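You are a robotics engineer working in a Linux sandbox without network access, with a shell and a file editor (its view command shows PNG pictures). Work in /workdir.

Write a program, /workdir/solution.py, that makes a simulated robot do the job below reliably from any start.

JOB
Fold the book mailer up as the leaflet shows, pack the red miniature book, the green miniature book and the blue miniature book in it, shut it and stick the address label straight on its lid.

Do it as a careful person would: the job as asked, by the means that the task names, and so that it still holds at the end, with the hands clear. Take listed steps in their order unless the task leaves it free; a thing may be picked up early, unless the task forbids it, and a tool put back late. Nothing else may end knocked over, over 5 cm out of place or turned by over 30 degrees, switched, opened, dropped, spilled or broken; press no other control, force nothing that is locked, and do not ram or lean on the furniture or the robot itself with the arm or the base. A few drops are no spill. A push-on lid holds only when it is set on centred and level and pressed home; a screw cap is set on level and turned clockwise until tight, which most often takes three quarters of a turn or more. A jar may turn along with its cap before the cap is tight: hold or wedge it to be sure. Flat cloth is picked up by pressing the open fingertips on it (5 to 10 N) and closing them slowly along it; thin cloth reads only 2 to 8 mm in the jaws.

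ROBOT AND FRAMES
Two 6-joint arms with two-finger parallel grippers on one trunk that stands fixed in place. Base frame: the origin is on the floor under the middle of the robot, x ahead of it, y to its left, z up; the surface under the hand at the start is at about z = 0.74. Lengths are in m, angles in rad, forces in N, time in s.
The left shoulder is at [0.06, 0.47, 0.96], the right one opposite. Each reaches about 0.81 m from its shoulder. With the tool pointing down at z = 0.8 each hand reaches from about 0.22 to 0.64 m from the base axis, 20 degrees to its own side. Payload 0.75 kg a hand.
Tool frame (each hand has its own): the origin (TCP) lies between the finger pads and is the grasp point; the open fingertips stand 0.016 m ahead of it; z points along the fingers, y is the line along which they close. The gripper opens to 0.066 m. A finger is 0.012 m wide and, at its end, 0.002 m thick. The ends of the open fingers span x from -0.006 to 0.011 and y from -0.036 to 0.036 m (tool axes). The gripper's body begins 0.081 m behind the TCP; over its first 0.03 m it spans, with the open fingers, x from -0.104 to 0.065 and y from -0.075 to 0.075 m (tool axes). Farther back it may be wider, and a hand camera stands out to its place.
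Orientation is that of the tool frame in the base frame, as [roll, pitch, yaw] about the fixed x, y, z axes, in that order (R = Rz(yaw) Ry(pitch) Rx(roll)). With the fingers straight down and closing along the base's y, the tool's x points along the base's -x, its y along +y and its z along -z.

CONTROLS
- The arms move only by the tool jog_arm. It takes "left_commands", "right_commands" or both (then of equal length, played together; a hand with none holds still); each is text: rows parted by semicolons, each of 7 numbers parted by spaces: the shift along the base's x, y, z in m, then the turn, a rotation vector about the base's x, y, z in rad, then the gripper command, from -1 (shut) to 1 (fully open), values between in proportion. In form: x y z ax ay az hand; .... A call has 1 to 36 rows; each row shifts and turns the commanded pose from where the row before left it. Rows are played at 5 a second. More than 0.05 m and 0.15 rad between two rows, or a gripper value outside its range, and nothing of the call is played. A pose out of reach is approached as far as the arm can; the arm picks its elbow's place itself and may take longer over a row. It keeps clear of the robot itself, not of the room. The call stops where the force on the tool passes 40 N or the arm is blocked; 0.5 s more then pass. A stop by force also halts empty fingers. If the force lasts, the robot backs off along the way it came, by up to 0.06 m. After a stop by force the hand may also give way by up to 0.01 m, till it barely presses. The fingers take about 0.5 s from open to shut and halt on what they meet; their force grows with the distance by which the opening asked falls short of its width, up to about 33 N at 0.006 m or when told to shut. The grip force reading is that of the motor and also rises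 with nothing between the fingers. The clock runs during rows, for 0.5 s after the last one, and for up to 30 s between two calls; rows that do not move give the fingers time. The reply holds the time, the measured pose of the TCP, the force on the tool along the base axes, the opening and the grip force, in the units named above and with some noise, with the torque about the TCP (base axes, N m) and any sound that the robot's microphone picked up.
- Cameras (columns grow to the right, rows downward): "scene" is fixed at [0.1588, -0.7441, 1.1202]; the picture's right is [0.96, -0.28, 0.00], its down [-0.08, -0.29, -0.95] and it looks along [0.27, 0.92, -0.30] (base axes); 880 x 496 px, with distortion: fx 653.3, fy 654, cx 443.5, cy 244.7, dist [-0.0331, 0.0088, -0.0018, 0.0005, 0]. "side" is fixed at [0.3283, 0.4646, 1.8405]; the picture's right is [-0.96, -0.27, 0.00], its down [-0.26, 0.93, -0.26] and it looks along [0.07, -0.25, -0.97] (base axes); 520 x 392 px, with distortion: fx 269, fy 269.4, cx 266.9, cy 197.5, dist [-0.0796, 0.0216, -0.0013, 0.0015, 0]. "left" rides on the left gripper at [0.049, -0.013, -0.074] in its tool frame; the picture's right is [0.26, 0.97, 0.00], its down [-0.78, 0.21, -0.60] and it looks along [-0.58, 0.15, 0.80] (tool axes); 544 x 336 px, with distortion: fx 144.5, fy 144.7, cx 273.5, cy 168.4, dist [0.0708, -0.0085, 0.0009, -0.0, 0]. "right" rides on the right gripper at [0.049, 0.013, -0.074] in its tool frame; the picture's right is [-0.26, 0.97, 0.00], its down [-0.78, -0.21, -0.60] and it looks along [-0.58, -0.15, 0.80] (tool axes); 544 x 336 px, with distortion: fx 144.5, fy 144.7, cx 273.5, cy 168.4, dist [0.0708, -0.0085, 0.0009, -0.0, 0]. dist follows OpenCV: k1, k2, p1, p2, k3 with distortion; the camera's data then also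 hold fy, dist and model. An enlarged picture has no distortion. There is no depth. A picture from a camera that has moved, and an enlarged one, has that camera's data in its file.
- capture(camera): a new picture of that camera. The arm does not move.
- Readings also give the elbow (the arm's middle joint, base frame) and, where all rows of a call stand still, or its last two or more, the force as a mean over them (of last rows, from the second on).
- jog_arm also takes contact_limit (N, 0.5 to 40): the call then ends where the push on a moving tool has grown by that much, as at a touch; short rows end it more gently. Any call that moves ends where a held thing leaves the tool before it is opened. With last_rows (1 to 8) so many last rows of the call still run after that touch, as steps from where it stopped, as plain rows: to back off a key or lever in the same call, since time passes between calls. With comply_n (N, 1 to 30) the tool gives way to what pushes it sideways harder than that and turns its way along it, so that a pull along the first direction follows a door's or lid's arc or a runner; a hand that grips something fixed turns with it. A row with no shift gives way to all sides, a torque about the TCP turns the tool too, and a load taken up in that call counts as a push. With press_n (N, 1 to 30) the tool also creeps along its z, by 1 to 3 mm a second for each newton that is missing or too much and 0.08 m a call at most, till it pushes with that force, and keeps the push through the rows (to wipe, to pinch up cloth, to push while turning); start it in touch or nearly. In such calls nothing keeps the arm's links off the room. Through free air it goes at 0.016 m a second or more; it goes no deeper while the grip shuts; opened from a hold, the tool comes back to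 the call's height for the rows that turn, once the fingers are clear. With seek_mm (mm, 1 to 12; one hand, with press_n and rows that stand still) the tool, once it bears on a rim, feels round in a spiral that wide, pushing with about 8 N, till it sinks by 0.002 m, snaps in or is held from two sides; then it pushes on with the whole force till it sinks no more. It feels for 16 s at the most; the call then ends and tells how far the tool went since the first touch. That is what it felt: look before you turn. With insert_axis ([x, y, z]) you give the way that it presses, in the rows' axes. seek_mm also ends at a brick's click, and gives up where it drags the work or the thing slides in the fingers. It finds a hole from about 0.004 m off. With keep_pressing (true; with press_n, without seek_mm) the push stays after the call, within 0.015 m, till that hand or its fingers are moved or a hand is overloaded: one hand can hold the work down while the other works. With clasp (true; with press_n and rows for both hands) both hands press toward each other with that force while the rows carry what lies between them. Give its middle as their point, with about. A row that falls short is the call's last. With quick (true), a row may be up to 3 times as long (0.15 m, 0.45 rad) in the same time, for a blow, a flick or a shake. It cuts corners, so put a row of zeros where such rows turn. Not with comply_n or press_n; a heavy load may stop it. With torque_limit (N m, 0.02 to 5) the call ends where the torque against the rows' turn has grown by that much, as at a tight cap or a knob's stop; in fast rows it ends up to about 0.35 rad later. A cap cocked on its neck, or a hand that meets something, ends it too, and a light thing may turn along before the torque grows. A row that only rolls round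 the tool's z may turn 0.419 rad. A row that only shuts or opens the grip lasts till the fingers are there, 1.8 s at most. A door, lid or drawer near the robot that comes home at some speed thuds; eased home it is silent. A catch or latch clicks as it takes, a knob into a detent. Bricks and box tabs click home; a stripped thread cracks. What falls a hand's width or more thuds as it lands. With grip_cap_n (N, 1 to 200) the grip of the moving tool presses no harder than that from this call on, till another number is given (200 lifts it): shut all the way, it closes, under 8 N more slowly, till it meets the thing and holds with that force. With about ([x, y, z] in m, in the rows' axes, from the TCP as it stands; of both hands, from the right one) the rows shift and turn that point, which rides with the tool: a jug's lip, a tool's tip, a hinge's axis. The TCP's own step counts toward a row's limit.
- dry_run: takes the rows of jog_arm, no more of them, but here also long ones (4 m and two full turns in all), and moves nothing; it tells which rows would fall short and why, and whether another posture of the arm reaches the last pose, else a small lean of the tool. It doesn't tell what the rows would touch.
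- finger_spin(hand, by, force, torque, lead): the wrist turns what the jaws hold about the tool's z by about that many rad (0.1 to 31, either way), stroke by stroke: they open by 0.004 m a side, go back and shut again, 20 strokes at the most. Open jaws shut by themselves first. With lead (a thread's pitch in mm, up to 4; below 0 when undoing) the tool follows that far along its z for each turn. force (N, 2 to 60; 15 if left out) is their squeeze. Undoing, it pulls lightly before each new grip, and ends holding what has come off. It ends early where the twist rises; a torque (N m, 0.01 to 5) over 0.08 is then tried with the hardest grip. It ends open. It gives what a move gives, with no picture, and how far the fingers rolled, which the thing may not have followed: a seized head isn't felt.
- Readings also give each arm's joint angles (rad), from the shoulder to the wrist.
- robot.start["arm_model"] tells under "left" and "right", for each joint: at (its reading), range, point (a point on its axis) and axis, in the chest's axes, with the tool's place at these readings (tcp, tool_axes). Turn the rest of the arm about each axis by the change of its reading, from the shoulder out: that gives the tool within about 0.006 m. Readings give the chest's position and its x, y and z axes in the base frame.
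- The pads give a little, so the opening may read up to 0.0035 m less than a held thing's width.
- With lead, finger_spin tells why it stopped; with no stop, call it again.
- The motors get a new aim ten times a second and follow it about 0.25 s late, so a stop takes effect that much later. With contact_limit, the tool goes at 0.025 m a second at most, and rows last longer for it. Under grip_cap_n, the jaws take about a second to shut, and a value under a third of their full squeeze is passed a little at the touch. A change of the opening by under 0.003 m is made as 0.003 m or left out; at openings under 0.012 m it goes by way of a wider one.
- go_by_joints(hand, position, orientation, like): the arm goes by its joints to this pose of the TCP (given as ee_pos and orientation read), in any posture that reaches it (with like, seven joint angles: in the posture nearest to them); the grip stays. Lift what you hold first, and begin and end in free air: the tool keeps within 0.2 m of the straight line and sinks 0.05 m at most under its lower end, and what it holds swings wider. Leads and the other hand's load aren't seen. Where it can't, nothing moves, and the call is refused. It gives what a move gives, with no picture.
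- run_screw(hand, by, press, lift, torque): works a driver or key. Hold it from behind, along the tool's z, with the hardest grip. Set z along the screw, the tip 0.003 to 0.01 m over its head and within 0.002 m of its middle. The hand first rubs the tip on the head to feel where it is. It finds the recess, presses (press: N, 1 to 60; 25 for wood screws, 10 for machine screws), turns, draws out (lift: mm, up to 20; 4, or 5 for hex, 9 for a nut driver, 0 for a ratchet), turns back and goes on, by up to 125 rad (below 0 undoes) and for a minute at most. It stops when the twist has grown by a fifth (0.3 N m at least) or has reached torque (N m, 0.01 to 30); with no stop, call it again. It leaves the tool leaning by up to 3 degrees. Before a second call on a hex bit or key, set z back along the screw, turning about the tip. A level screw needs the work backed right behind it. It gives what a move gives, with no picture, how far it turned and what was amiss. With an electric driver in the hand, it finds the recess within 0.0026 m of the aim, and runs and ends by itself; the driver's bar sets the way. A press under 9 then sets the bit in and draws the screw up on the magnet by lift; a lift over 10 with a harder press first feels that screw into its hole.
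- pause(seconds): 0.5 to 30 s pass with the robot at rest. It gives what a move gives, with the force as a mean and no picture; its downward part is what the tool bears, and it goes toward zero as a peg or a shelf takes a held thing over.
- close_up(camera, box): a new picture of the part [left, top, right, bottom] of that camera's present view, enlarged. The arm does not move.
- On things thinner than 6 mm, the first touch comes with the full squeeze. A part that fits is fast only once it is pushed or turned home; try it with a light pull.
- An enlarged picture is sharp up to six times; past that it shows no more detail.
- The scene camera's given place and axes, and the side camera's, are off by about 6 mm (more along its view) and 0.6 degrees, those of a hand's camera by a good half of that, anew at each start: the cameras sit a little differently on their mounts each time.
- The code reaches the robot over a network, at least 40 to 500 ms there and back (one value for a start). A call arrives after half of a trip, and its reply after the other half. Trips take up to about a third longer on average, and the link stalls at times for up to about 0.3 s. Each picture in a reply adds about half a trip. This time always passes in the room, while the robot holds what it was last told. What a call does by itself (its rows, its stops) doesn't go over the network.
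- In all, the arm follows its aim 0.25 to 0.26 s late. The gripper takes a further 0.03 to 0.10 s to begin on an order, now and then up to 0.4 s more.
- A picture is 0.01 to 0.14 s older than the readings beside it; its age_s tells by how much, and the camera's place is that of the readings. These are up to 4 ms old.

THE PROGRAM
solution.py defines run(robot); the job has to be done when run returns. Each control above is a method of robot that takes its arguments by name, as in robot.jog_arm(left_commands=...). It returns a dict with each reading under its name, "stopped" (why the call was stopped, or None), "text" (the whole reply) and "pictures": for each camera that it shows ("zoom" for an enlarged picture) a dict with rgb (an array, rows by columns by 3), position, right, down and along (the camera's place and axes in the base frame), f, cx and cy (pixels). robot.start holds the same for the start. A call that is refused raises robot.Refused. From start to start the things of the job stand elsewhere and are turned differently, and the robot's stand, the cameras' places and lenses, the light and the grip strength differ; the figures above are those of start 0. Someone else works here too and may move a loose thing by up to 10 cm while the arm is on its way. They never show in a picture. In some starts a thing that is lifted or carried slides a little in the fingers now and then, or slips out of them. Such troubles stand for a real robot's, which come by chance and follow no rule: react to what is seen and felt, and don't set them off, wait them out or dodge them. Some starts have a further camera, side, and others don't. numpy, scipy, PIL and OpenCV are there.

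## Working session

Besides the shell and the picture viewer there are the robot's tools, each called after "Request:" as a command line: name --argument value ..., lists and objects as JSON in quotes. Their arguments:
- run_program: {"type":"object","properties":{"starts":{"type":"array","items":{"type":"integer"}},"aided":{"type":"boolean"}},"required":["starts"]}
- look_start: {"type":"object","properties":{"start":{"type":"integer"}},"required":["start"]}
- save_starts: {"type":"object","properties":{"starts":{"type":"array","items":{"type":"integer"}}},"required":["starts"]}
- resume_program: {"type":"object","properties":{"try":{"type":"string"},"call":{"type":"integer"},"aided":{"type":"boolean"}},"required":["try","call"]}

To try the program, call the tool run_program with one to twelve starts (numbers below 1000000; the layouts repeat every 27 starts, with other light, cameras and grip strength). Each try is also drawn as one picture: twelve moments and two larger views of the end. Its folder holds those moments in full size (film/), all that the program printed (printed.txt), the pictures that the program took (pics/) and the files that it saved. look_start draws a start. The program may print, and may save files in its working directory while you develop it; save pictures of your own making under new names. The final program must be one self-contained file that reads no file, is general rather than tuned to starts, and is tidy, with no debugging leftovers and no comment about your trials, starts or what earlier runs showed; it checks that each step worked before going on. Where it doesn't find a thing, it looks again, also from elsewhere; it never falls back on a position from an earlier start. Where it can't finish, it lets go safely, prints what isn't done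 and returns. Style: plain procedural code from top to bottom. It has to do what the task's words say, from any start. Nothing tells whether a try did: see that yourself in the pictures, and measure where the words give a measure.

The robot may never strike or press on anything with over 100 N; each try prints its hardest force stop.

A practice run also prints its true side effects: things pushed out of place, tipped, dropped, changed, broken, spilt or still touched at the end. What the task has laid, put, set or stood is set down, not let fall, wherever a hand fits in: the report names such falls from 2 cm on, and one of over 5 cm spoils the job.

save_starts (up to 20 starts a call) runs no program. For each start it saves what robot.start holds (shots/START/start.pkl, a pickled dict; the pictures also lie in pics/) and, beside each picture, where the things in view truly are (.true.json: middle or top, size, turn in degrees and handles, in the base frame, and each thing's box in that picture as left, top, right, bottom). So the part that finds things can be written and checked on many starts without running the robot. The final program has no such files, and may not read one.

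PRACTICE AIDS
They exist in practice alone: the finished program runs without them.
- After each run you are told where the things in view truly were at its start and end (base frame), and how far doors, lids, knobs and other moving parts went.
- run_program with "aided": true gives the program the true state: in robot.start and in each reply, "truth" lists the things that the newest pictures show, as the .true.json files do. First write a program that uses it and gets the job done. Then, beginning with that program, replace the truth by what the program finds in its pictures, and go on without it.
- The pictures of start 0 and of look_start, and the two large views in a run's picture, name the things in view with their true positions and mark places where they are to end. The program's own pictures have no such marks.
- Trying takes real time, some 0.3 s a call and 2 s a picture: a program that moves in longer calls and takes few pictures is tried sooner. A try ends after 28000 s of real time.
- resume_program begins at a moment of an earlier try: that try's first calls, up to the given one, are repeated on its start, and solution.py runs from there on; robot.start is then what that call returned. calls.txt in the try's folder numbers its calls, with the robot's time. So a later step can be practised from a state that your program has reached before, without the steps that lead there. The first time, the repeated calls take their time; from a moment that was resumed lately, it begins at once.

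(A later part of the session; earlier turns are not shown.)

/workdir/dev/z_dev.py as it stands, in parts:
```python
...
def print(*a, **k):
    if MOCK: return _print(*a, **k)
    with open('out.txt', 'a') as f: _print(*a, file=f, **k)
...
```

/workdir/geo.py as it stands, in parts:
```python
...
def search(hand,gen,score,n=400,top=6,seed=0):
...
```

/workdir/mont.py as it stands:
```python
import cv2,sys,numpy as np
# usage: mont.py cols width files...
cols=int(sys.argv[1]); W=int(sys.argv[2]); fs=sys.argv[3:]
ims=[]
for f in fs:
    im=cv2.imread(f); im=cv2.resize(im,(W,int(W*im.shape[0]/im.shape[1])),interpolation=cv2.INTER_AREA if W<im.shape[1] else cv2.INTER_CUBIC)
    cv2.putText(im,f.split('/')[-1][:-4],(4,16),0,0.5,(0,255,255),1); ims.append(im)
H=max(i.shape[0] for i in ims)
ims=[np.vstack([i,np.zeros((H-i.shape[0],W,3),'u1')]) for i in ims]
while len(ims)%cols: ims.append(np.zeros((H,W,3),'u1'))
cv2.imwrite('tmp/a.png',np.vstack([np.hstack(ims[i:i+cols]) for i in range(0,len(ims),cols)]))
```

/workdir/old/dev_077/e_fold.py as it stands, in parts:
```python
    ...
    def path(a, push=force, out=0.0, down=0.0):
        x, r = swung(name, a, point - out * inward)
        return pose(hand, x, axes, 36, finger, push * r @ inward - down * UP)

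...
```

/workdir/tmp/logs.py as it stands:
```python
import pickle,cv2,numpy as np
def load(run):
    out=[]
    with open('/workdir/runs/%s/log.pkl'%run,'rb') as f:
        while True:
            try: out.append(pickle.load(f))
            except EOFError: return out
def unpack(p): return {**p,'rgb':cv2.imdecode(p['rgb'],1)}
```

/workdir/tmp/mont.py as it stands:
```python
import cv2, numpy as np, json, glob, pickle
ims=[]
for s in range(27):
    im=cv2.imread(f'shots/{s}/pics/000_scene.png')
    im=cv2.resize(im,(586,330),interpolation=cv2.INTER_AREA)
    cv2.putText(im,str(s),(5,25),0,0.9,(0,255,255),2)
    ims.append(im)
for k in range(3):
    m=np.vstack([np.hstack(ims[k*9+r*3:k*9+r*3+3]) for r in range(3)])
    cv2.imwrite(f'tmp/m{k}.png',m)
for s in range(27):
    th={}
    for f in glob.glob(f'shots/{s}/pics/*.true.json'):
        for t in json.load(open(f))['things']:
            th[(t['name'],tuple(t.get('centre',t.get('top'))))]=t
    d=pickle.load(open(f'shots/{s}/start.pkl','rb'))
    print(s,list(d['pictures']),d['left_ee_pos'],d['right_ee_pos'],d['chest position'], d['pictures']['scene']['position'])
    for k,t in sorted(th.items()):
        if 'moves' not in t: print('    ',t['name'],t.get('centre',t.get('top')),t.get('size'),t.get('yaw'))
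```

```bash
cd /workdir && cut -c1-170 runs/117_start136/out.txt | head -70
```

```text
>> roll the left wall in [205, 329s] 393,50,-91 B86 F87 LBE96 LFE101 LO47 LT27 LW-24 RBE-16 RFE-37
   plan roll_stances left 19 [390.  50. -85.]
  206 carry:1338 box -0,-0,0 B82 F88 LBE96 LFE101 LO47 LT23 | l [204, -21, 184] g66.0 F[-2, 5, -4]
  215 carry:1339 box -4,-5,7 B82 F88 LBE96 LFE101 LO47 LT22 | r [58, -51, 32] g1.8 F[4, -4, 15]
  224 park:1249 box -5,-1,1 B82 F88 LBE96 LFE101 LO47 LT22 | l [203, -21, 184] g66.0 F[-5, 10, -2]
    ~ 234 roll_flap/bring m[-5,-1,1] n162 s0.65 tilt0 | e[0,1,0] RW=0(-6)
   plan roll_stances left 19 None
  235 roll_flap:1772 box -0,-1,0 B82 F88 LBE96 LFE101 LO45 LT29 | l [199, -25, 132] g9.4 F[5, -6, 1]
    ~ 243 roll_flap/c m[0,1,0] n99 s0.73  | e[0,2,-1] LW=-14(-10) RW=0(-6)
  244 roll_flap:1775 box 0,-2,1 B83 F88 LBE101 LFE101 LO59 LT34 | l [151, -27, 82] g24.4 F[7, -6, 3]
  247 roll_flap:1776 box 1,-2,1 B82 F88 LBE94 LFE96 LI72 LO90 LT82 | l [90, -20, 29] g25.8 F[-2, 0, 2]
  250 squeeze_wall:1756 box 1,-1,1 B82 F88 LBE94 LFE94 LI73 LO90 LT82 | l [89, -20, 28] g26.5 F[-5, 5, 2]
  253 squeeze_wall:1757 box 0,-1,1 B82 F88 LBE93 LFE94 LI83 LO90 LT82 | l [92, -21, 19] g21.4 F[0, 0, 8]
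  256 squeeze_wall:1759 box 2,0,-0 B83 F88 LBE90 LFE90 LI111 LO90 LT69 | l [97, -18, 18] g8.5 F[10, -5, 9]
  259 squeeze_wall:1760 box 0,-2,1 B82 F88 LBE90 LFE90 LI114 LO90 LT66 | l [98, -21, 18] g9.2 F[-12, 10, -5]
   squeezed 9.2
  262 squeeze_wall:1764 box -1,-3,2 B81 F88 LBE90 LFE90 LI112 LO90 LT68 | l [99, -24, 19] g8.3 F[9, -7, 1]
   stroke 8
  265 roll_flap:1783 box -2,-3,2 B81 F88 LBE90 LFE90 LI112 LO90 LT68 | l [99, -24, 19] g9.0 F[8, -5, 1]
  268 roll_flap:1784 box -2,-4,2 B80 F88 LBE90 LFE90 LI112 LO90 LT68 | l [100, -25, 19] g9.0 F[-4, 3, -13]
  271 roll_flap:1785 box -2,-4,2 B81 F88 LBE90 LFE90 LI112 LO90 LT68 | l [100, -25, 20] g9.0 F[-5, 4, -12]
  274 roll_flap:1786 box -2,-3,1 B82 F87 LBE90 LFE90 LI108 LO90 LT72 | l [100, -24, 5] g9.4 F[-3, 2, 10]
   stroke 12
  277 roll_flap:1783 box -2,-3,1 B82 F87 LBE90 LFE90 LI108 LO90 LT72 | l [100, -24, 5] g9.0 F[-3, 3, 9]
   misfit 13
  280 roll_flap:1784 box -3,-7,2 B81 tilt4 F91 LBE90 LFE90 LI108 LO90 LT72 | l [102, -25, 19] g9.4 F[-4, 3, -13]
   misfit 14
  283 roll_flap:1785 box -3,-7,2 B81 tilt4 F91 LBE90 LFE90 LI108 LO90 LT72 | l [102, -25, 19] g9.0 F[-2, 2, -12]
  286 roll_flap:1786 box -3,-3,2 B82 F87 LBE90 LFE90 LI107 LO90 LT73 | l [101, -26, 3] g9.2 F[1, -1, 14]
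   stroke 16
  289 roll_flap:1783 box -3,-3,2 B82 F87 LBE90 LFE90 LI107 LO90 LT74 | l [101, -26, 2] g9.2 F[4, -3, 13]
   misfit 14
  292 roll_flap:1784 box -3,-7,2 B80 tilt4 F91 LBE90 LFE90 LI107 LO90 LT73 | l [102, -26, 17] g9.4 F[-2, 2, -15]
   misfit 14
  295 roll_flap:1785 box -3,-7,2 B80 tilt4 F91 LBE90 LFE90 LI107 LO90 LT73 | l [102, -25, 18] g8.7 F[-6, 5, -13]
  298 roll_flap:1786 box -4,-4,2 B82 F87 LBE90 LFE90 LI106 LO90 LT74 | l [102, -28, 2] g9.0 F[1, -1, 20]
   stroke 16
  301 roll_flap:1783 box -4,-4,2 B82 F87 LBE90 LFE90 LI106 LO90 LT74 | l [102, -28, 2] g9.2 F[-2, 1, 21]
   misfit 14
  304 roll_flap:1784 box -4,-8,2 B80 tilt4 F91 LBE90 LFE90 LI107 LO90 LT73 | l [102, -27, 17] g9.4 F[-2, 0, -14]
   misfit 14
  307 roll_flap:1785 box -4,-7,2 B80 tilt4 F91 LBE90 LFE90 LI107 LO90 LT73 | l [103, -27, 17] g8.7 F[-5, 5, -15]
  310 roll_flap:1786 box -4,-4,2 B83 F87 LBE90 LFE90 LI106 LO90 LT74 | l [101, -28, 2] g9.0 F[-2, 1, 23]
  313 roll_flap:1787 box -4,-4,2 B83 F87 LBE90 LFE90 LI106 LO90 LT74 | l [101, -28, 2] g9.0 F[-3, 2, 23]
  316 roll_flap:1788 box -4,-5,2 B80 F88 LBE90 LFE90 LI106 LO90 LT74 | l [103, -28, 5] g9.0 F[-2, 3, -14]
  319 roll_flap:1790 box -4,-5,2 B80 F88 LBE90 LFE90 LI107 LO90 LT73 | l [103, -28, 5] g8.3 F[-4, 2, -12]
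  322 roll_flap:1791 box -4,-5,2 B82 F87 LBE90 LFE90 LI106 LO90 LT73 | l [102, -23, 13] g26.2 F[-9, 7, -6]
  325 roll_flap:1792 box -4,-4,2 B81 F87 LBE90 LFE90 LI106 LO90 LT73 | l [103, -23, 74] g26.2 F[0, 0, -8]
  328 roll_flap:1793 box -4,-4,2 B81 F87 LBE90 LFE90 LI106 LO90 LT73 | l [101, -21, 72] g0.0 F[-1, 2, 4]
  331 roll_flap:1794 box -4,-4,2 B81 F87 LBE90 LFE90 LI106 LO90 LT73 | l [102, -23, 70] g0.0 F[-2, 1, 4]
  334 roll_flap:1795 box -4,-4,2 B82 F87 LBE89 LFE90 LI99 LO90 LT80 | l [103, -23, 65] g0.0 F[1, -1, 24]
   top pressed 102.53730602364962 [102.5 -23.1  65.4]
  337 roll_flap:1799 box -4,-4,2 B89 F88 LBE90 LFE90 LI99 LO90 LT80 | l [103, -24, 101] g0.0 F[0, 1, -8]
  340 park:1249 box -4,-4,2 B88 F88 LBE90 LFE90 LI90 LO90 LT90 | l [204, -21, 184] g66.0 F[-6, 9, -2]
  351 park:1247 box -3,-4,1 B88 F88 LBE90 LFE90 LI90 LO90 LT90 | r [56, -52, 30] g39.8 F[1, 0, 0]
  362 park:1247 box -3,-4,1 B88 F88 LBE90 LFE90 LI90 LO90 LT90 | r [83, -55, 89] g39.8 F[-10, 9, -6]
  373 park:1249 box -3,-4,1 B89 F89 LBE90 LFE90 LI99 LO90 LT80 | r [206, -18, 188] g66.0 F[0, -1, -7]
    ~ 377 roll_flap m[-2,-5,1] n339 s0.58 B89 LO91 LT90 LI90 | e[1,-1,0] LT=80(+9) LI=99(-9) LW=-14(-10) RW=0(-6)
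>> roll the left wall in #2 [377, 413s] 385,57,-84 B89 F90 LBE90 LFE90 LI90 LO91 LT90 LW-24 RBE-15 RFE-35 RW-6
```

```bash
cd /workdir && python3 - <<'E'
import sys; sys.path.insert(0,'tmp')
from logs import *
L=load('116_start136')
ims=[]
for e in L:
    if e['kind']=='locate' and e['call'] in (250,305,357):
        for k,p in enumerate(e['pics']):
            cv2.imwrite('tmp/q%d_%d.png'%(e['call'],k),unpack(p)['rgb'][...,::-1])
E
python3 mont.py 2 560 tmp/q250_0.png tmp/q250_1.png tmp/q305_0.png tmp/q305_1.png
```

```text
(no output)
```

View /workdir/tmp/a.png

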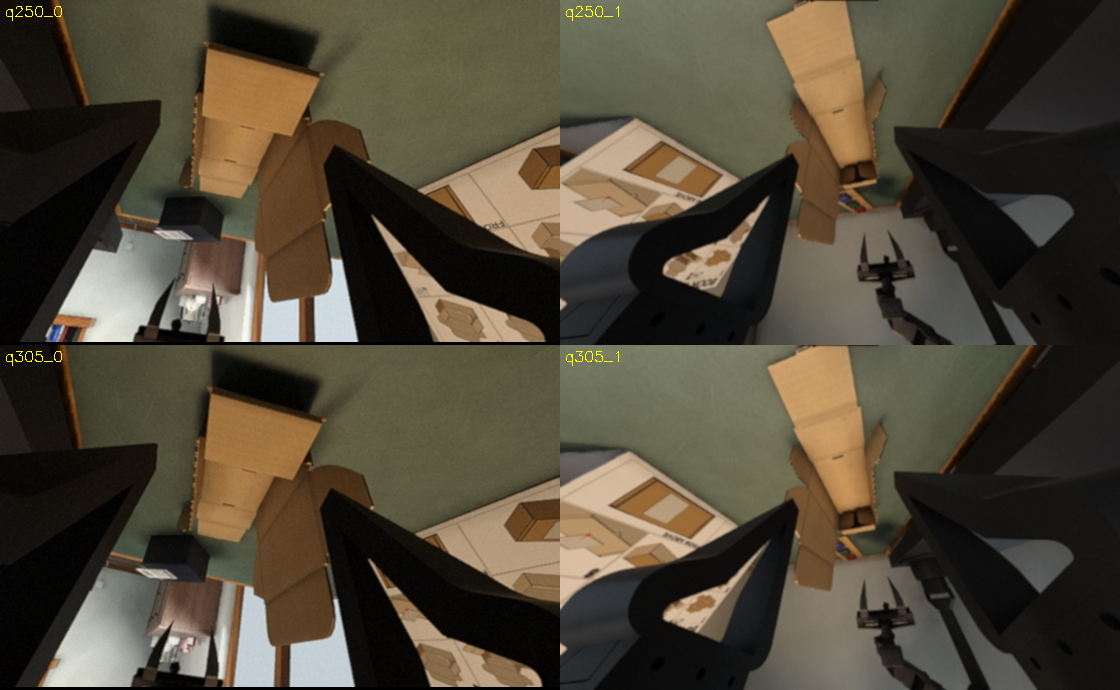

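```bash
cd /workdir && python3 - <<'E'
import sys,re,glob; sys.path.insert(0,'tmp')
from logs import *
rows=[]
for f in sorted(glob.glob('runs/10[249]_start*/out.txt')+glob.glob('runs/116_start*/out.txt')):
    run=f.split('/')[1]; T=open(f).read(); L=[e for e in load(run) if e['kind']=='locate']
    def tb(test):
        e=[e for e in L if test(e)]
        if not e: return '-'
        e=e[-1]; return '%d/%s'%(e['fit'][1]['back'], '%d'%e['true'][1]['back'] if e['true'] else '?')
    out=[]
    for side in ('left','right'):
        m=re.search(r'>> roll the %s wall in \[(\d+).*?\n(.*?)\n>> (.*?) \['%side,T,re.S)
        if not m: continue
        n=int(m.group(1)); body=m.group(2)
        if side=='left': out.append('crease %s pre %s'%(tb(lambda e:'crease_back' in e['caller'] and 'confirm' not in e['caller'] and 'bring' not in e['caller'] and e['call']<n), tb(lambda e:e['call']<=n)))
        out.append('%s sq%d st%d %s'%(side[0],body.count('squeezed'),body.count('stroke'),'REDO' if side in m.group(3) and 'roll' in m.group(3) else ''))
    rows.append((run,out))
for r,o in rows: print(r[:3]+r[9:].rjust(4),' | '.join(o))
E
```

```text
102  54 crease 82/80 pre 87/87 | l sq1 st1  | r sq1 st1 
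102  56 crease 79/78 pre 87/86 | l sq1 st1  | r sq1 st1 
102  57 crease 82/80 pre 82/83 | l sq1 st1  | r sq1 st1 
102  58 crease 81/80 pre 86/84 | l sq1 st1  | r sq2 st1 
102  62 crease 83/81 pre 86/87 | l sq1 st1  | r sq1 st1 
102  63 crease 73/71 pre 83/81 | l sq1 st4 REDO
102  64 crease 76/75 pre 85/85 | l sq1 st1  | r sq1 st1 
102  65 crease 81/78 pre 85/85 | l sq1 st1  | r sq1 st1 
102  67 crease 78/78 pre 88/89 | l sq1 st1  | r sq1 st1 
102  68 crease 77/76 pre 88/88 | l sq1 st1  | r sq1 st1 
104  63 crease 80/78 pre 85/85 | l sq1 st4 REDO
104  69 crease 80/79 pre 86/86 | l sq1 st1  | r sq1 st1 
104  70 crease 81/78 pre 86/84 | l sq1 st1  | r sq1 st1 
104  71 crease 86/86 pre 90/89 | l sq1 st1  | r sq1 st1 
104  72 crease 81/80 pre 88/88 | l sq1 st1  | r sq1 st1 
104  73 crease 83/82 pre 85/84 | l sq1 st1  | r sq2 st1 
104  74 crease 83/80 pre 86/84 | l sq1 st1  | r sq1 st1 
104  75 crease 82/81 pre 89/88 | l sq1 st1  | r sq1 st1 
104  76 crease 79/79 pre 87/88 | l sq1 st1  | r sq1 st1 
104  77 crease 76/73 pre 87/84 | l sq1 st1  | r sq1 st1 
104  78 crease 89/88 pre 87/88 | l sq1 st1  | r sq1 st1 
104  93 crease 79/76 pre 86/83 | l sq1 st1  | r sq1 st2 
109  63 crease 67/65 pre 84/81 | l sq1 st4  | r sq1 st1 
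109  70 crease 80/79 pre 87/86 | l sq2 st1  | r sq1 st1 
109  74 crease 83/80 pre 85/85 | l sq1 st1  | r sq1 st1 
109  75 crease 78/76 pre 87/85 | l sq1 st1  | r sq1 st1 
109  78 crease 77/74 pre 84/82 | l sq1 st1  | r sq1 st1 
109  79 crease 81/81 pre 86/87 | l sq1 st1  | r sq1 st1 
109  80 crease 78/78 pre 85/86 | l sq1 st1  | r sq1 st1 
109  81 crease 78/73 pre 87/85 | l sq1 st1  | r sq1 st1 
109  82 crease 81/79 pre 86/87 | l sq1 st1  | r sq1 st1 
109  83 crease 86/85 pre 87/88 | l sq1 st1  | r sq1 st1 
109  84 crease 85/84 pre 86/88 | l sq1 st1  | r sq1 st1 
109  85 crease 79/77 pre 86/85 | l sq1 st1  | r sq1 st1 
116 129 crease 80/? pre 89/? | l sq1 st1  | r sq1 st1 
116 135 crease 82/? pre 88/? | l sq1 st1  | r sq1 st1 
116 136 crease 76/? pre 85/? | l sq1 st4 REDO
116 137 crease 80/? pre 85/? | l sq1 st1  | r sq1 st1 
116 138 crease 84/? pre 84/? | l sq1 st1  | r sq1 st1 
116 140 crease 84/? pre 89/? | l sq1 st1  | r sq1 st1 
116 141 crease 82/? pre 86/? | l sq1 st1  | r sq1 st1 
116 143 crease 83/? pre 87/? | l sq1 st1  | r sq1 st1 
116 145 crease 85/? pre 85/? | l sq1 st1  | r sq1 st1 
116 147 crease 77/? pre 88/? | l sq1 st1  | r sq1 st1 
116 149 crease 78/? pre 88/? | l sq1 st1  | r sq1 st1 
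116 151 crease 84/? pre 86/? | l sq1 st1  | r sq1 st1 
```

```bash
cd /workdir && python3 - <<'E'
import sys,re,glob; sys.path.insert(0,'tmp')
from logs import *
rows=[]
for f in sorted(glob.glob('runs/10[249]_start*/out.txt')+glob.glob('runs/116_start*/out.txt')):
    run=f.split('/')[1]; T=open(f).read(); L=[e for e in load(run) if e['kind']=='locate']
    m=re.search(r'>> roll the left wall in \[(\d+)',T)
    if not m: continue
    n=int(m.group(1))
    C=[e for e in L if e['caller'].endswith('crease_back') and e['call']<n]
    P=[e for e in L if e['call']<=n][-1]
    g=lambda f:'B%d E%d,%d'%(f['back'],f.get('left back ear',0),f.get('right back ear',0))
    rows.append((P['true'][1]['back'] if P['true'] else P['fit'][1]['back']-1.5,run[:3]+run[9:].rjust(4),' ; '.join(g(e['fit'][1]) for e in C), 'tRBE%d'%P['true'][1].get('right back ear',0) if P['true'] else '?'))
for r in sorted(rows): print('%.0f'%r[0],*r[1:])
E
sed -n '/raise the front wall/,/raise the left wall/p' runs/116_start136/out.txt | cut -c1-150 | head -24
```

```text
81 102  63 B73 E-12,-11 tRBE-11
82 109  63 B87 E-15,-13 ; B67 E-13,-13 ; B67 E-11,-11 tRBE-8
82 109  78 B77 E-18,-18 tRBE-17
83 102  57 B82 E-18,-18 tRBE-16
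83 116 138 B84 E-27,-26 ?
84 116 137 B80 E-26,-22 ?
84 104  93 B79 E-17,-17 tRBE-16
84 104  74 B83 E-21,-20 tRBE-19
84 104  73 B83 E-24,-20 tRBE-20
84 116 145 B85 E-28,-24 ?
84 116 136 B76 E-18,-16 ?
85 104  77 B76 E-21,-21 tRBE-20
85 116 141 B82 E-29,-30 ?
85 102  58 B81 E-28,-20 tRBE-23
85 104  70 B81 E-25,-23 tRBE-20
85 109  75 B78 E-24,-19 tRBE-19
85 102  65 B81 E-25,-25 tRBE-20
85 109  74 B83 E-27,-24 tRBE-24
85 116 151 B84 E-30,-28 ?
86 102  64 B76 E-24,-23 tRBE-24
86 109  85 B79 E-26,-22 tRBE-21
86 116 143 B83 E-30,-31 ?
86 104  63 B80 E-25,-23 tRBE-22
86 109  81 B78 E-26,-22 tRBE-22
86 102  56 B79 E-29,-25 tRBE-24
86 109  80 B78 E-25,-23 tRBE-21
87 109  70 B80 E-28,-25 tRBE-22
87 104  69 B80 E-23,-25 tRBE-23
87 116 147 B77 E-31,-28 ?
87 116 149 B78 E-26,-29 ?
87 102  62 B83 E-25,-29 tRBE-27
87 102  54 B82 E-27,-30 tRBE-25
87 109  79 B81 E-24,-27 tRBE-26
87 116 135 B82 E-33,-32 ?
88 109  82 B81 E-24,-28 tRBE-27
88 116 129 B80 E-32,-27 ?
88 102  68 B77 E-24,-30 tRBE-26
88 104  75 B82 E-34,-30 tRBE-26
88 116 140 B84 E-39,-37 ?
89 104  72 B81 E-34,-33 tRBE-30
89 104  76 B79 E-36,-32 tRBE-27
89 109  84 B85 E-32,-29 tRBE-27
89 109  83 B77 E-12,-14 ; B86 E-33,-32 tRBE-31
89 104  78 B80 E-14,-16 ; B89 E-30,-27 tRBE-26
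90 104  71 B75 E-17,-14 ; B86 E-35,-33 tRBE-32
90 102  67 B78 E-31,-35 tRBE-31
>> raise the front wall [82, 118s] 325,57,-94 B34 LW10
   plan front_stances right 19 [420.  60. -90.]
    ~ 89 aise_front/bring/slide/c m[0,0,0] n150 s0.91 
    ~ 95 raise_front/bring m[0,-11,-2] n161 s0.91 tilt0
   plan front_stances right 14 None
    ~ 101 raise_front/c m[-1,0,0] n190 s0.71 tilt0
    ~ 109 raise_front m[1,6,2] n132 s0.61 
    ~ 130 raise_front m[3,4,1] n176 s0.77 F89 LFE-40 RFE-40
    ~ 141 aise_front/crease_back/c m[1,0,0] n152 s0.76 B31
    ~ 158 raise_front/crease_back m[-2,-18,5] n429 s0.68 B76 F90 LW-14 LBE-19 RBE-16
>> fold the left back ear in [158, 239s] 400,58,-84 B76 F90 LBE-19 LFE-38 LW-14 RBE-16 RFE-38
   plan ear_stances left 19 [390.  50. -90.]
    ~ 164 ing/carry/steady_front/c m[1,-1,0] n253 s0.74 
    ~ 170 fold_ear/bring m[-1,-2,1] n200 s0.68 tilt1
   plan ear_stances left 17 None
    ~ 176 fold_ear/pinch_flap/c m[-2,0,0] n62 s0.83 
    ~ 182 fold_ear m[1,1,0] n165 s0.57 LBE95 B90
>> fold the left front ear in [182, 284s] 389,53,-89 B90 F89 LBE95 LFE-35 LW-13 RBE-16 RFE-37
   plan ear_stances left 16 None
    ~ 187 fold_ear/pinch_flap/c m[0,0,0] n70 s0.82 
    ~ 193 fold_ear m[2,4,-2] n151 s0.58 LFE101 B89
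>> raise the left wall [193, 307s] 392,50,-91 B89 F87 LBE95 LFE101 LW-13 RBE-17 RFE-37
```

```bash
cd /workdir && cat dev/j_fold.py
```

```text
# ---------------------------------------------------------------- the front and back walls

ON_LID, ON_BASE = pointing(140, 20, 20), pointing(130, 22, -40)
AT_EDGE, UNDER = pointing(172, 14, 90), pointing(180, 55, 90)
LOWER = lower_finger(UNDER)
TIPPING, BEHIND_FRONT, ON_FLAP = pointing(188, 28, 85), pointing(94, 39, -90), pointing(180, 8, 170)


def hold(hand, u, v, axes, brace=(0, 0), gap=0):
    """Press the mailer onto the table with the fingertips."""
    move(hand, pose(hand, (u, v, 6), axes, gap), pose(hand, (u, v, 3.5), axes, gap, push=(0, 0, -3)), speed=0.06)
    for force in (18, 13, 8):
        if not play({hand: glide(hand, [pose(hand, (u, v, 3.5), axes, gap, push=(*brace, -force))])}):
            break
    expect({'base': 0})


def at_wing(hand, angle, push=0.0, out=0.0, down=0.0, above=0.0):
    """The pose with a fingertip against the edge of the wing, as that rises."""
    x, r = swung('right wing', angle, (146 + out, 174, above))
    return pose(hand, x, AT_EDGE, 36, LOWER, -push * r[:, 0] - down * UP)


def under_wing(hand, u, height):
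    return pose(hand, (u, 180, height), UNDER, 66, LOWER)


def under_lid(hand, angle):
    x, r = swung('back', angle, (86, 180, 0))
    return pose(hand, x, facing(pointing(180, 55 + 15 * min(1, angle / 45))[:, 2], -LOWER * r[:, 2]), 66, LOWER)


def back_stances(hand):
    holder = OTHER[hand]
    return [(holder, pose(holder, (75, 170, 3), ON_LID)), (holder, pose(holder, (20, -10, 3), ON_BASE))] + [
        (hand, target) for target in (at_wing(hand, 0, out=7), under_wing(hand, 154, 2), under_lid(hand, 5), under_lid(hand, 45),
                                      under_lid(hand, 92), drawn_back(under_lid(hand, 45), 75))]


def lift_wing(hand):
    """Bend the flat wing up a little by friction: a fingertip on the table presses on its edge, then rises with it."""
    holder, wing = OTHER[hand], hand + ' wing'
    go({holder: pose(holder, (75, 170, 20), ON_LID), hand: at_wing(hand, 0, out=9, above=12)}, True)
    confirm()
    move(holder, pose(holder, (75, 170, 15), ON_LID))
    hold(holder, 75, 170, ON_LID, brace=(-3, 0))
    for force in (9, 11, 13):
        locate()
        move(hand, at_wing(hand, 0, out=4, above=3), at_wing(hand, 0, 0, 3, 2), at_wing(hand, 0, 3, 0, 3), at_wing(hand, 0, force, 0, 2), speed=0.02)
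        follow(hand, lambda angle: at_wing(hand, angle, force), 0, 23, LOWER, speed=0.02, stray=np.array([-1 / 7, 0, 0]))
        move(hand, at_wing(hand, 12, 4), at_wing(hand, 8, out=8), at_wing(hand, 0, out=12, above=12), speed=0.03)
        expect({wing: 9})
        locate(wing)
        if fold(wing) > 6.5:
            return unload(holder)
    raise Trouble('the wing does not lift')


def raise_back():
    """Get a finger under the lid by its wing and swing lid and back wall up."""
    hand = bring(back_stances, [hand for hand in HANDS if fold(hand + ' wing') > 6.5] or HANDS)
    holder = OTHER[hand]
    if fold(hand + ' wing') < 6.5:
        lift_wing(hand)
    go({hand: under_wing(hand, 158, 12), holder: pose(holder, (20, -10, 20), ON_BASE)}, True)
    hold(holder, 20, -10, ON_BASE)
    confirm()
    move(hand, under_wing(hand, 151, 4), under_wing(hand, 148, 2), under_wing(hand, 136, 2), speed=0.02)
    move(hand, under_wing(hand, 86, 3))
    move(hand, *[under_lid(hand, angle) for angle in (*np.linspace(5, 92, 12), 75, 60, 45)], speed=0.08)
    expect({'back': 35})
    withdraw(hand, 75)
    unload(holder, rise=40)
    park(*HANDS)
    locate('back', 'base')


def on_back(hand, angle):
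    return pose(hand, swung('back', angle, (65, 92, 4))[0], TIPPING)


def behind_front(hand, v, height, force=0):
    return pose(hand, (30, v, height), BEHIND_FRONT, 66, 1, (0, 0, -force))


def under_front(hand, angle, force=0):
    return behind_front(hand, *swung('front', angle, (0, -102, 0))[0][1:], force)


def round_lid(hand, angle, u=78, wider=0, force=0):
    """The pose that has the lid between the fingers, from the side."""
    x = swung('back', angle, (u, np.interp(angle, [120, 150], [145, 135]), max(0, u - 92) * 0.12 - wider / 2))[0]
    r = swung('back', min(angle, 142), x)[1]
    return pose(hand, x, facing(pointing(180, np.interp(angle, [90, 140], [54, 38]))[:, 2], r[:, 2]),
                np.interp(angle, [110, 140], [14, 22]) + wider, -1, (0, 0, -force))


def crease_stances(hand):
    holder = OTHER[hand]
    return [(holder, pose(holder, (195, 0, height), ON_FLAP, 60)) for height in (3, 90)] + [
        (hand, round_lid(hand, *x)) for x in [(42, 165, 36), (34,), (90,), (125,), (160,), (76, 165, 26)]]


def front_stances(hand):
    holder = OTHER[hand]
    return crease_stances(holder) + [
        (holder, target) for target in (on_back(holder, 69), on_back(holder, 15), pose(holder, (55, 0, 3), TIPPING))] + [
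        (hand, target) for target in (behind_front(hand, -116, 80), behind_front(hand, -92, 4), under_front(hand, 100), under_front(hand, 155))]


def bear_down(hand, on_wall):
    """Press an overfolded wall down by and by, so that its ears give way and it comes to its stop."""
    stops = 0
    for angle, force in [(140, 4), (146, 8), (152, 10), (158, 11), (162, 12), (164, 14), (164, 14), (164, 14)]:
        stops += bool(press(hand, *[on_wall(hand, angle, force=force)] * 3))
        if stops > 1:
            break


def raise_front():
    """Tip the base up by pressing the back wall down, set it down with a finger under the front wall, and crease that."""
    hand = bring(front_stances, HANDS)
    holder, back = OTHER[hand], fold('back')
    go({holder: on_back(holder, back + 35 - fold('base')), hand: behind_front(hand, -116, 80 + fold('base'))}, True)
    confirm('base')
    if fold('front') < 30:
        if fold('base') < 10:
            move(holder, *[on_back(holder, angle) for angle in np.linspace(back + 5, back - 19, 4)], speed=0.06)
        move(hand, behind_front(hand, -112, 35), behind_front(hand, -100, 10), behind_front(hand, -92, 4), speed=0.08)
        move(holder, on_back(holder, back + 5), speed=0.08)
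    else:
        move(hand, behind_front(hand, -122, 30), under_front(hand, 20), speed=0.08)
    move(holder, pose(holder, (55, 12, 50), TIPPING), pose(holder, (55, 0, 30), TIPPING), speed=0.08)
    hold(holder, 55, 0, TIPPING)
    expect({'front': max(15, fold('front'))})
    locate()
    follow(hand, lambda angle: under_front(hand, angle), 30, 100, 1, speed=0.06, within=5)
    move(hand, *[under_front(hand, angle) for angle in (80, 60, 48)], speed=0.08)
    unload(holder, rise=10)
    hold(holder, 55, 33, TIPPING)
    follow(hand, lambda angle: under_front(hand, angle), 50, 128, 1, speed=0.06, within=3)
    move(holder, pose(holder, (55, 33, 3.5), TIPPING, push=(0, 0, -8)))
    bear_down(hand, under_front)
    move(hand, *[under_front(hand, angle) for angle in (145, 120, 100, 80, 60)], behind_front(hand, -115, 80), speed=0.1)
    expect({'front': 92, 'left front ear': -40, 'right front ear': -40})
    go({hand: pose(hand, (150, -70, 110), pointing(140, 20, 0), 60)})
    locate('front', 'left front ear', 'right front ear')
    if fold('front') > 60:
        crease_back(holder)
    else:
        unload(holder, rise=90)
        park(*HANDS)


def back_creased():
    """Whether the back wall has been folded so far that it stays nearly upright; that also bends its ears back."""
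    return fold('back') > 76 and fold('left back ear') + fold('right back ear') < -32


def crease_back(hand=None):
    """Take the lid between the fingers and fold the back wall well past upright; the hand, if named, now holds the base down."""
    holding = hand is not None
    if not holding:
        hand = bring(crease_stances, HANDS)
        park(*HANDS)
    holder = OTHER[hand]
    go({holder: pose(holder, (195, 0, 90), ON_FLAP, 60)})
    hold(holder, 195, 0, ON_FLAP, gap=60)
    if holding:
        unload(hand, rise=90)
    go({hand: pose(hand, (170, 40, 110), pointing(180, 40, 90), 50)})
    go({hand: round_lid(hand, fold('back') + 8, 165, 36)}, True)
    confirm('back')
    back = fold('back')
    move(hand, round_lid(hand, back, 155, 36), round_lid(hand, back, 78, 36), round_lid(hand, back), speed=0.08)
    follow(hand, lambda angle: round_lid(hand, angle), back, 130, -1, speed=0.08, within=4)
    bear_down(hand, round_lid)
    move(hand, *[round_lid(hand, angle) for angle in np.linspace(145, 78, 8)], round_lid(hand, 76, 78, 26), round_lid(hand, 76, 165, 26), speed=0.1)
    S['pressed']['back'] += 1
    expect({'back': 80, 'lid': -5, hand + ' wing': -20, 'left back ear': -40, 'right back ear': -40})
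    unload(holder, rise=60)
    park(*HANDS)
    locate('back', 'front', hand + ' wing', 'left back ear', 'right back ear')
```

```bash
cd /workdir && cat dev/k_side.py && cat dev/y_run.py
```

```text
# ---------------------------------------------------------------- the ears and the side walls

OUTER = lower_finger(pointing(180, 30, 90))
INNER = -lower_finger(pointing(180, 10, -90))


def on_wing(hand, angle, gap=0, back=0):
    """The pose that takes a wing of the upright lid between the fingers, or so many mm short of it."""
    R, t = panel_frames({**S['folds'], 'right wing': angle})['right wing']
    return drawn_back(pose(hand, R @ [120, 165, 0] + t / MM + 1.5 * UP, facing(R @ (-0.5, -0.87, 0), -R[:, 2]), gap), back)


def bend_stances(hand):
    return pinch_stances(OTHER[hand]) + [(hand, on_wing(hand, *x)) for x in [(0, 44, 60), (0,), (-40,), (-17, 36, 60)]]


def bend_wing(hand):
    """Bend a wing backward, so that the side flap does not catch it."""
    bring(bend_stances, [hand])
    steady_front(OTHER[hand])
    go({hand: on_wing(hand, 5, 44, 60)}, True)
    confirm()
    move(hand, on_wing(hand, 5, 44, 60), *[on_wing(hand, 5, gap) for gap in (44, 20, 0, 0, 0)], speed=0.08)
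    if jaws(hand) < 1.2:
        raise Trouble('the wing is not between the fingers')
    move(hand, *[on_wing(hand, *x) for x in [(-10,), (-25,), (-40,), (-40,), (-28,), (-17, 8), (-17, 36), (-17, 36), (-17, 36, 60)]], speed=0.08)
    expect({hand + ' wing': -17})
    park(hand)
    locate('back')


def round_flap(hand, way, crease, height, u, out, gap):
    """The pose with one fingertip so far along from a flap's crease and so far out from the mailer's middle."""
    lean = np.interp(u, [-10, 38], [58 + 2 * way, 48]) - max(0, 35 - height) / 5
    return pose(hand, (crease + u, way * out, height), facing(pointing(180, lean)[:, 2], (0, -1, 0)), gap, way)


def flap_path(hand, way, wall, crease, height, length, angle, dip=0):
    """Poses that come up to an upright flap, sweep it round its crease, pinch it flat on its wall, and let go.

    A sweep that dips so many mm at first spares a wall that is not held."""
    def at(u, out, gap, above=0):
        return round_flap(hand, way, crease, height + above, u, out, gap)

    radius, bent = length - 13, np.radians(min(angle, 0))
    outside = wall + 27 - 0.75 * length * np.sin(bent)
    sweep = [at(4 + radius * np.cos(a), wall - radius * np.sin(a), np.interp(a, [0, 1.4], [12, 66]), np.interp(a, [0.8, 1.7], [-dip, 0]))
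             for a in np.linspace(bent, 2.1, 10)]
    pinch = [at(-14, 25, 36)] + [at(-14, min(49.5, 54 - gap), gap) for gap in (20, 10, 0, 0, 0)]
    release = [at(-12, 52.5 - gap, gap) for gap in (20, 40, length + 9, length + 9)]
    return at(length + 21, outside + 2, 12, 35), [at(length * np.cos(bent) - 9, outside, 12, -dip)] + sweep, pinch, release + [drawn_back(release[-1], 85)]


def pinch_flap(hand, path, speed=0.08):
    go({hand: path()[0]}, True)
    confirm()
    start, sweep, pinch, release = path()
    move(hand, start, *sweep, speed=speed)
    move(hand, *pinch, speed=0.06)
    move(hand, *release, speed=0.08)


def path_stances(hand, path):
    start, sweep, pinch, release = path
    return [(hand, target) for target in (start, *sweep[::3], pinch[-1], release[-1])]


def ear_path(hand, wall):
    return flap_path(hand, 1 if wall == 'back' else -1, swung('back', fold(wall), (0, 86, 0))[0][1], 100, 35, 47,
                     fold('%s %s ear' % (hand, wall)), 22 * (wall == 'back'))


def on_inner(raised, bend, d):
    """Place (u, height) on the outside of the inner wall, d mm from its crease."""
    R, t = panel_frames({'right outer': raised, 'right top': min(bend, 90), 'right inner': max(0, bend - 90)})['right inner']
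    return (R @ [173.1 + d, 0, -2] + t / MM + 1.5 * UP)[[0, 2]]


def under_flap(hand, u, height, lean=30):
    return pose(hand, (u, -28, height), pointing(180, lean, 90), 66, OUTER)


def raise_stances(hand):
    return pinch_stances(OTHER[hand]) + [(hand, under_flap(hand, *x)) for x in [
        (248, 90), (248, 5), (216, 5), on_inner(50, 0, 36), (*on_inner(90, 75, 36), 45), (175, 125)]]


def ear_stances(hand):
    return raise_stances(hand) + path_stances(hand, ear_path(hand, 'back')) + path_stances(hand, ear_path(hand, 'front'))


def fold_ear(hand, wall):
    """Fold an ear of the front or back wall in."""
    ear = '%s %s ear' % (hand, wall)
    bring(ear_stances, [hand])
    steady_front(OTHER[hand])
    S['swept'].add(ear)
    pinch_flap(hand, lambda: ear_path(hand, wall))
    expect({ear: 100, wall: max(fold(wall), 84)})
    park(hand)
    locate(ear, 'back')


def raise_flap(hand):
    """Lift the mailer to get a finger under a side flap, stand that up and break its upper crease."""
    holder = OTHER[hand]
    bring(raise_stances, [hand])
    steady_front(holder)
    go({hand: under_flap(hand, 248, 90)})
    confirm()
    move(holder, on_front(holder), on_front(holder, 60, v=-48.5), speed=0.06)
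    move(hand, *[under_flap(hand, *x) for x in [(248, 10), (240, 5), (216, 5)]], speed=0.08)
    move(holder, on_front(holder), on_front(holder, force=10), speed=0.06)
    move(hand, *[under_flap(hand, *on_inner(a, 0, np.interp(a, [10, 40], [42, 36]))) for a in range(10, 91, 10)],
         *[under_flap(hand, *on_inner(90, bend, 36), 30 + bend / 5) for bend in (20, 40, 60, 78)], speed=0.08)
    move(hand, *[under_flap(hand, *x) for x in [(*on_inner(90, 40, 40), 33), (140, 112), (175, 125)]], speed=0.1)
    expect({hand + ' outer': 50, hand + ' top': 26})
    park(hand)
    locate(hand + ' outer', hand + ' wing')


def astride(hand, height, gap, force=0, u=100, lean=0.5):
    """The pose that takes a side wall between the fingers."""
    return pose(hand, (u, -22, height), pointing(180, lean, -90), gap, push=(0, 0, -force))


def behind_flap(hand, u, height, lean, gap):
    return pose(hand, (u, -22, height), pointing(180, lean, -90 + np.interp(u, [70, 190], [0, 15]) * (height > 70)), gap, INNER)


def rolling(hand, bend, d):
    """The pose with one finger on the inner wall as it is rolled down, and the other backing the outer wall."""
    lean = np.interp(bend, [70, 110, 145], [24, 17, -3])
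    u, height = on_inner(90, bend, d)
    backing = np.interp(bend, [60, 85, 108, 125], [132, 128, 109, 105])
    return behind_flap(hand, u, height, lean, max(13, (backing - u) / np.cos(np.radians(lean))))


def looks_closed(hand):
    return fold(hand + ' outer') > 78 and fold(hand + ' top') + fold(hand + ' inner') > 155


def wall_closed(hand):
    """Whether a side wall looks closed, after it has clicked or has been pressed home twice."""
    return S['pressed'][hand] >= 2 and looks_closed(hand)


def way_to_roll(hand):
    """Poses that stand the side flap up and roll it; one that is rolled already is taken by its outer wall."""
    roll = [rolling(hand, *x) for x in [(35, 20), (60, 20), (85, 26), (108, 36), (125, 44), (140, 48), (150, 48), (158, 46)]]
    if looks_closed(hand):
        return [astride(hand, height, 30) for height in (118, 75, 40, 20)]
    if fold(hand + ' inner') > 35:
        return [pose(hand, (u, -22, height), pointing(180, 24, -90), 66, -INNER) for u, height in [(170, 115), (165, 46), (135, 48), (112, 52)]] + roll[3:]
    return [behind_flap(hand, *x) for x in [(195, 135, 8, 10), (192, 80, 8, 10), (140, 86, 12, 24)]] + roll


def roll_stances(hand):
    return pinch_stances(OTHER[hand]) + [(hand, target) for target in (
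        *way_to_roll(hand), astride(hand, 6, 0), astride(hand, 17, 0, lean=-3), astride(hand, 118, 26))]


def squeeze_wall(hand):
    """Squeeze the side wall shut low down; rolling the hand meanwhile lifts the tab along the floor to its slot."""
    for _ in range(4):
        middle = 104.5 - jaws(hand) / 2
        limit_grip(hand, 8)
        move(hand, *[astride(hand, 17, 0, 6, middle, -3)] * 3, astride(hand, 17, 0, 0, middle, -3))
        middle = 104.5 - jaws(hand) / 2
        limit_grip(hand, FULL_GRIP)
        move(hand, *[astride(hand, 17 + 2 * f, 0, 0, middle + f * (100 - middle), -3 + 10 * f) for f in (0.2, 0.4, 0.6, 0.8, 1, 1, 1)])
        print('   squeezed %.1f' % jaws(hand))  # DEV
        if jaws(hand) < 11:
            break
    move(hand, *[astride(hand, 19, 0)] * 3)


def roll_flap(hand):
    """Roll the inner wall down over the ears, stroke its tab into the slot and press the wall home from above."""
    holder = OTHER[hand]
    bring(roll_stances, [hand])
    steady_front(holder)
    go({hand: way_to_roll(hand)[0]})
    confirm()
    way, clicks = way_to_roll(hand), S['clicks']
    move(hand, *way[:3], speed=0.08)
    move(hand, *way[3:], speed=0.04)
    expect({hand + ' ' + name: 90 for name in ('outer', 'top', 'inner', 'back ear', 'front ear')})
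    squeeze_wall(hand)
    for force in (8, 12, 16, 16):
        if S['clicks'] > clicks:
            break
        print('   stroke', force)  # DEV
        limit_grip(hand, 4)
        press(hand, *[astride(hand, 26, 0)] * 2, speed=0.03)
        limit_grip(hand, force)
        press(hand, *[astride(hand, 26, 0)] * 2, astride(hand, 24, 0, 0.8 * force), astride(hand, 8, 0, 1.25 * force), speed=0.02)
    limit_grip(hand, 8)
    press(hand, *[astride(hand, 15, 0)] * 2)
    u = np.clip(tip(hand)[0], 95, 105)
    limit_grip(hand, FULL_GRIP)
    press(hand, *[astride(hand, 15, 26, u=u)] * 3)
    move(hand, astride(hand, 17, 26, u=u), astride(hand, 78, 26, u=u), speed=0.1)
    move(hand, *[astride(hand, 78, 1, u=u)] * 2, astride(hand, 70, 1, u=u), speed=0.06)
    settle([hand], tries=1)
    press(hand, astride(hand, 66, 1, 2, u), astride(hand, 65, 1, 17, u), speed=0.06)
    print('   top pressed', u, tip(hand))  # DEV
    clicked = S['clicks'] > clicks
    S['pressed'][hand] += 1 + clicked
    unload(hand, rise=40)
    expect({'back': 90, 'lid': 0})
    park(*HANDS)
    locate('back', *[hand + ' outer'] * (not clicked))


# ---------------------------------------------------------------- the job

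TRIES = 5
NEAREST_WALL = 0.62


def next_step():
    """What is to be done next, by how the mailer was last seen: a name, a function and its arguments."""
    if not any(fold(hand + part) > 25 for hand in HANDS for part in (' back ear', ' front ear', ' outer')):
        if fold('back') < 22:
            return 'raise the back wall', raise_back
        if fold('front') < 60:
            return 'raise the front wall', raise_front
        if fold('back') < 58 or S['pressed']['back'] < 3 and not back_creased():
            return 'crease the back wall', crease_back
    for hand in HANDS:
        if wall_closed(hand):
            continue
        if fold(hand + ' outer') > 40 or fold(hand + ' inner') > 35:
            return 'roll the %s wall in' % hand, roll_flap, hand
        if -6 < fold(hand + ' wing') < 30:
            return 'bend the %s wing back' % hand, bend_wing, hand
        for wall in ('back', 'front'):
            if fold('%s %s ear' % (hand, wall)) < 78:
                return 'fold the %s %s ear in' % (hand, wall), fold_ear, hand, wall
        return 'raise the %s wall' % hand, raise_flap, hand
    for colour in COLOURS:
        if colour not in S['packed']:
            return 'pack the %s book' % colour, pack_book, colour
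    if fold('lid') < 18:
        for hand in HANDS:
            if fold(hand + ' wing') < 80:
                return 'fold the %s wing in' % hand, fold_wing, hand
        return 'shut the lid', close_lid
    if fold('lid') < 60:
        return 'open the half-shut lid', open_lid
    if not lid_shut():
        return 'press the lid home', press_home
    if not S['labelled']:
        return 'stick the label on', stick_label
    return None


def put_back(hand):
    """Set what a hand carries down where it was taken from."""
    if hand in S['held']:
        p, R, gap, _ = S['held'].pop(hand)
        P, Q = aimed(hand)[:2]
        move(hand, (np.r_[P[:2], max(P[2], TABLE + 0.11)], Q, gap, FREE), speed=0.06)
        go({hand: (p + 45 * MM * UP, R)})
        press(hand, (p, R, gap, FREE))


def back_off(hand):
    """From wherever a hand is: set its load down, open it a little if it pinches, draw it back, and wait beside the mailer."""
    pinching = jaws(hand) > 1.2 and S['grip'][hand] < (jaws(hand) + 2) * MM or hand in S['held']
    gap = min(jaws(hand) + 22, OPEN / MM) if pinching else S['grip'][hand] / MM
    for action in (lambda: put_back(hand), lambda: let_go(hand, gap, 0), lambda: limit_grip(hand, FULL_GRIP), lambda: withdraw(hand, 60),
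                   lambda: S['load'].update({hand: NO_LOAD}), lambda: S['pinch'].pop(hand, None), lambda: park(hand)):
        try:
            action()
        except (Trouble, S['robot'].Refused) as trouble:
            print('the %s hand, backing off: %s' % (hand, trouble))


def stand_back():
    """Take both hands off the work, the one that holds it down last."""
    for hand in sorted(HANDS, key=lambda hand: (hand in S['pinch'], np.linalg.norm(S['push'][hand]))):
        if np.linalg.norm(parked(hand)[0] - aimed(hand)[0]) > 25 * MM:
            back_off(hand)


def look_afresh():
    """Find the mailer's place and every crease that may have changed, from higher up and with all cameras if need be."""
    sides = [hand + part for hand in HANDS if not wall_closed(hand) for part in (' outer', ' back ear', ' front ear')]
    loose = ['base'] + ['back', 'front'] * (len(sides) == 6) + (sides or ['lid', 'left wing', 'right wing'])
    for height in (230, 200):
        try:
            return locate(*loose)
        except Trouble:
            go({hand: pose(hand, (230, -20, height), pointing(180, 15), 66) for hand in HANDS})
            S['box'], S['folds'] = search_mailer(views_of(S['lens']), S['box'], S['folds'], loose)[:2]
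    return locate(*loose)


def start_job(robot):
    S.clear()
    S.update(things={}, folds={}, swept=set(), packed={}, pressed=dict(left=0, right=0, back=0, lid=0), labelled=False,
             wall=NEAREST_WALL, doubted=NOWHERE)
    start_arms(robot)
    start_cameras(robot.start)
    survey()
    set_gauge()  # DEV
    S['nearest'] = S['box'][0] - 0.05
    find_label()
    find_books(COLOURS)
    note_board()


def work():
    """Do step after step, each a few times if need be, till the job is done."""
    tries = {}
    while next_step():
        name, step, *arguments = next_step()
        tries[name] = tries.get(name, 0) + 1
        if tries[name] > TRIES:
            raise Trouble('could not ' + name)
        announce(name, tries[name])  # DEV
        print(name)  # TIDY
        try:
            step(*arguments)
            S['doubted'] = NOWHERE
        except (Trouble, S['robot'].Refused) as trouble:
            print('trying to %s: %s' % (name, trouble))
            stand_back()
            look_afresh()


def not_done():
    """What is left of the job, in words."""
    parts = [('fold the mailer up', all(map(wall_closed, HANDS))), *[('pack the %s book' % colour, colour in S['packed']) for colour in COLOURS],
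             ('shut the lid', lid_shut()), ('stick the label on', S['labelled'])]
    return ', '.join(part for part, done in parts if not done)


def run(robot):
    try:
        start_job(robot)
        work()
        print('done: the mailer is folded, packed, shut and labelled')
    except Exception as trouble:
        print('giving up:', trouble)
        if 'nearest' in S:
            stand_back()
        print('not done:', not_done())
```

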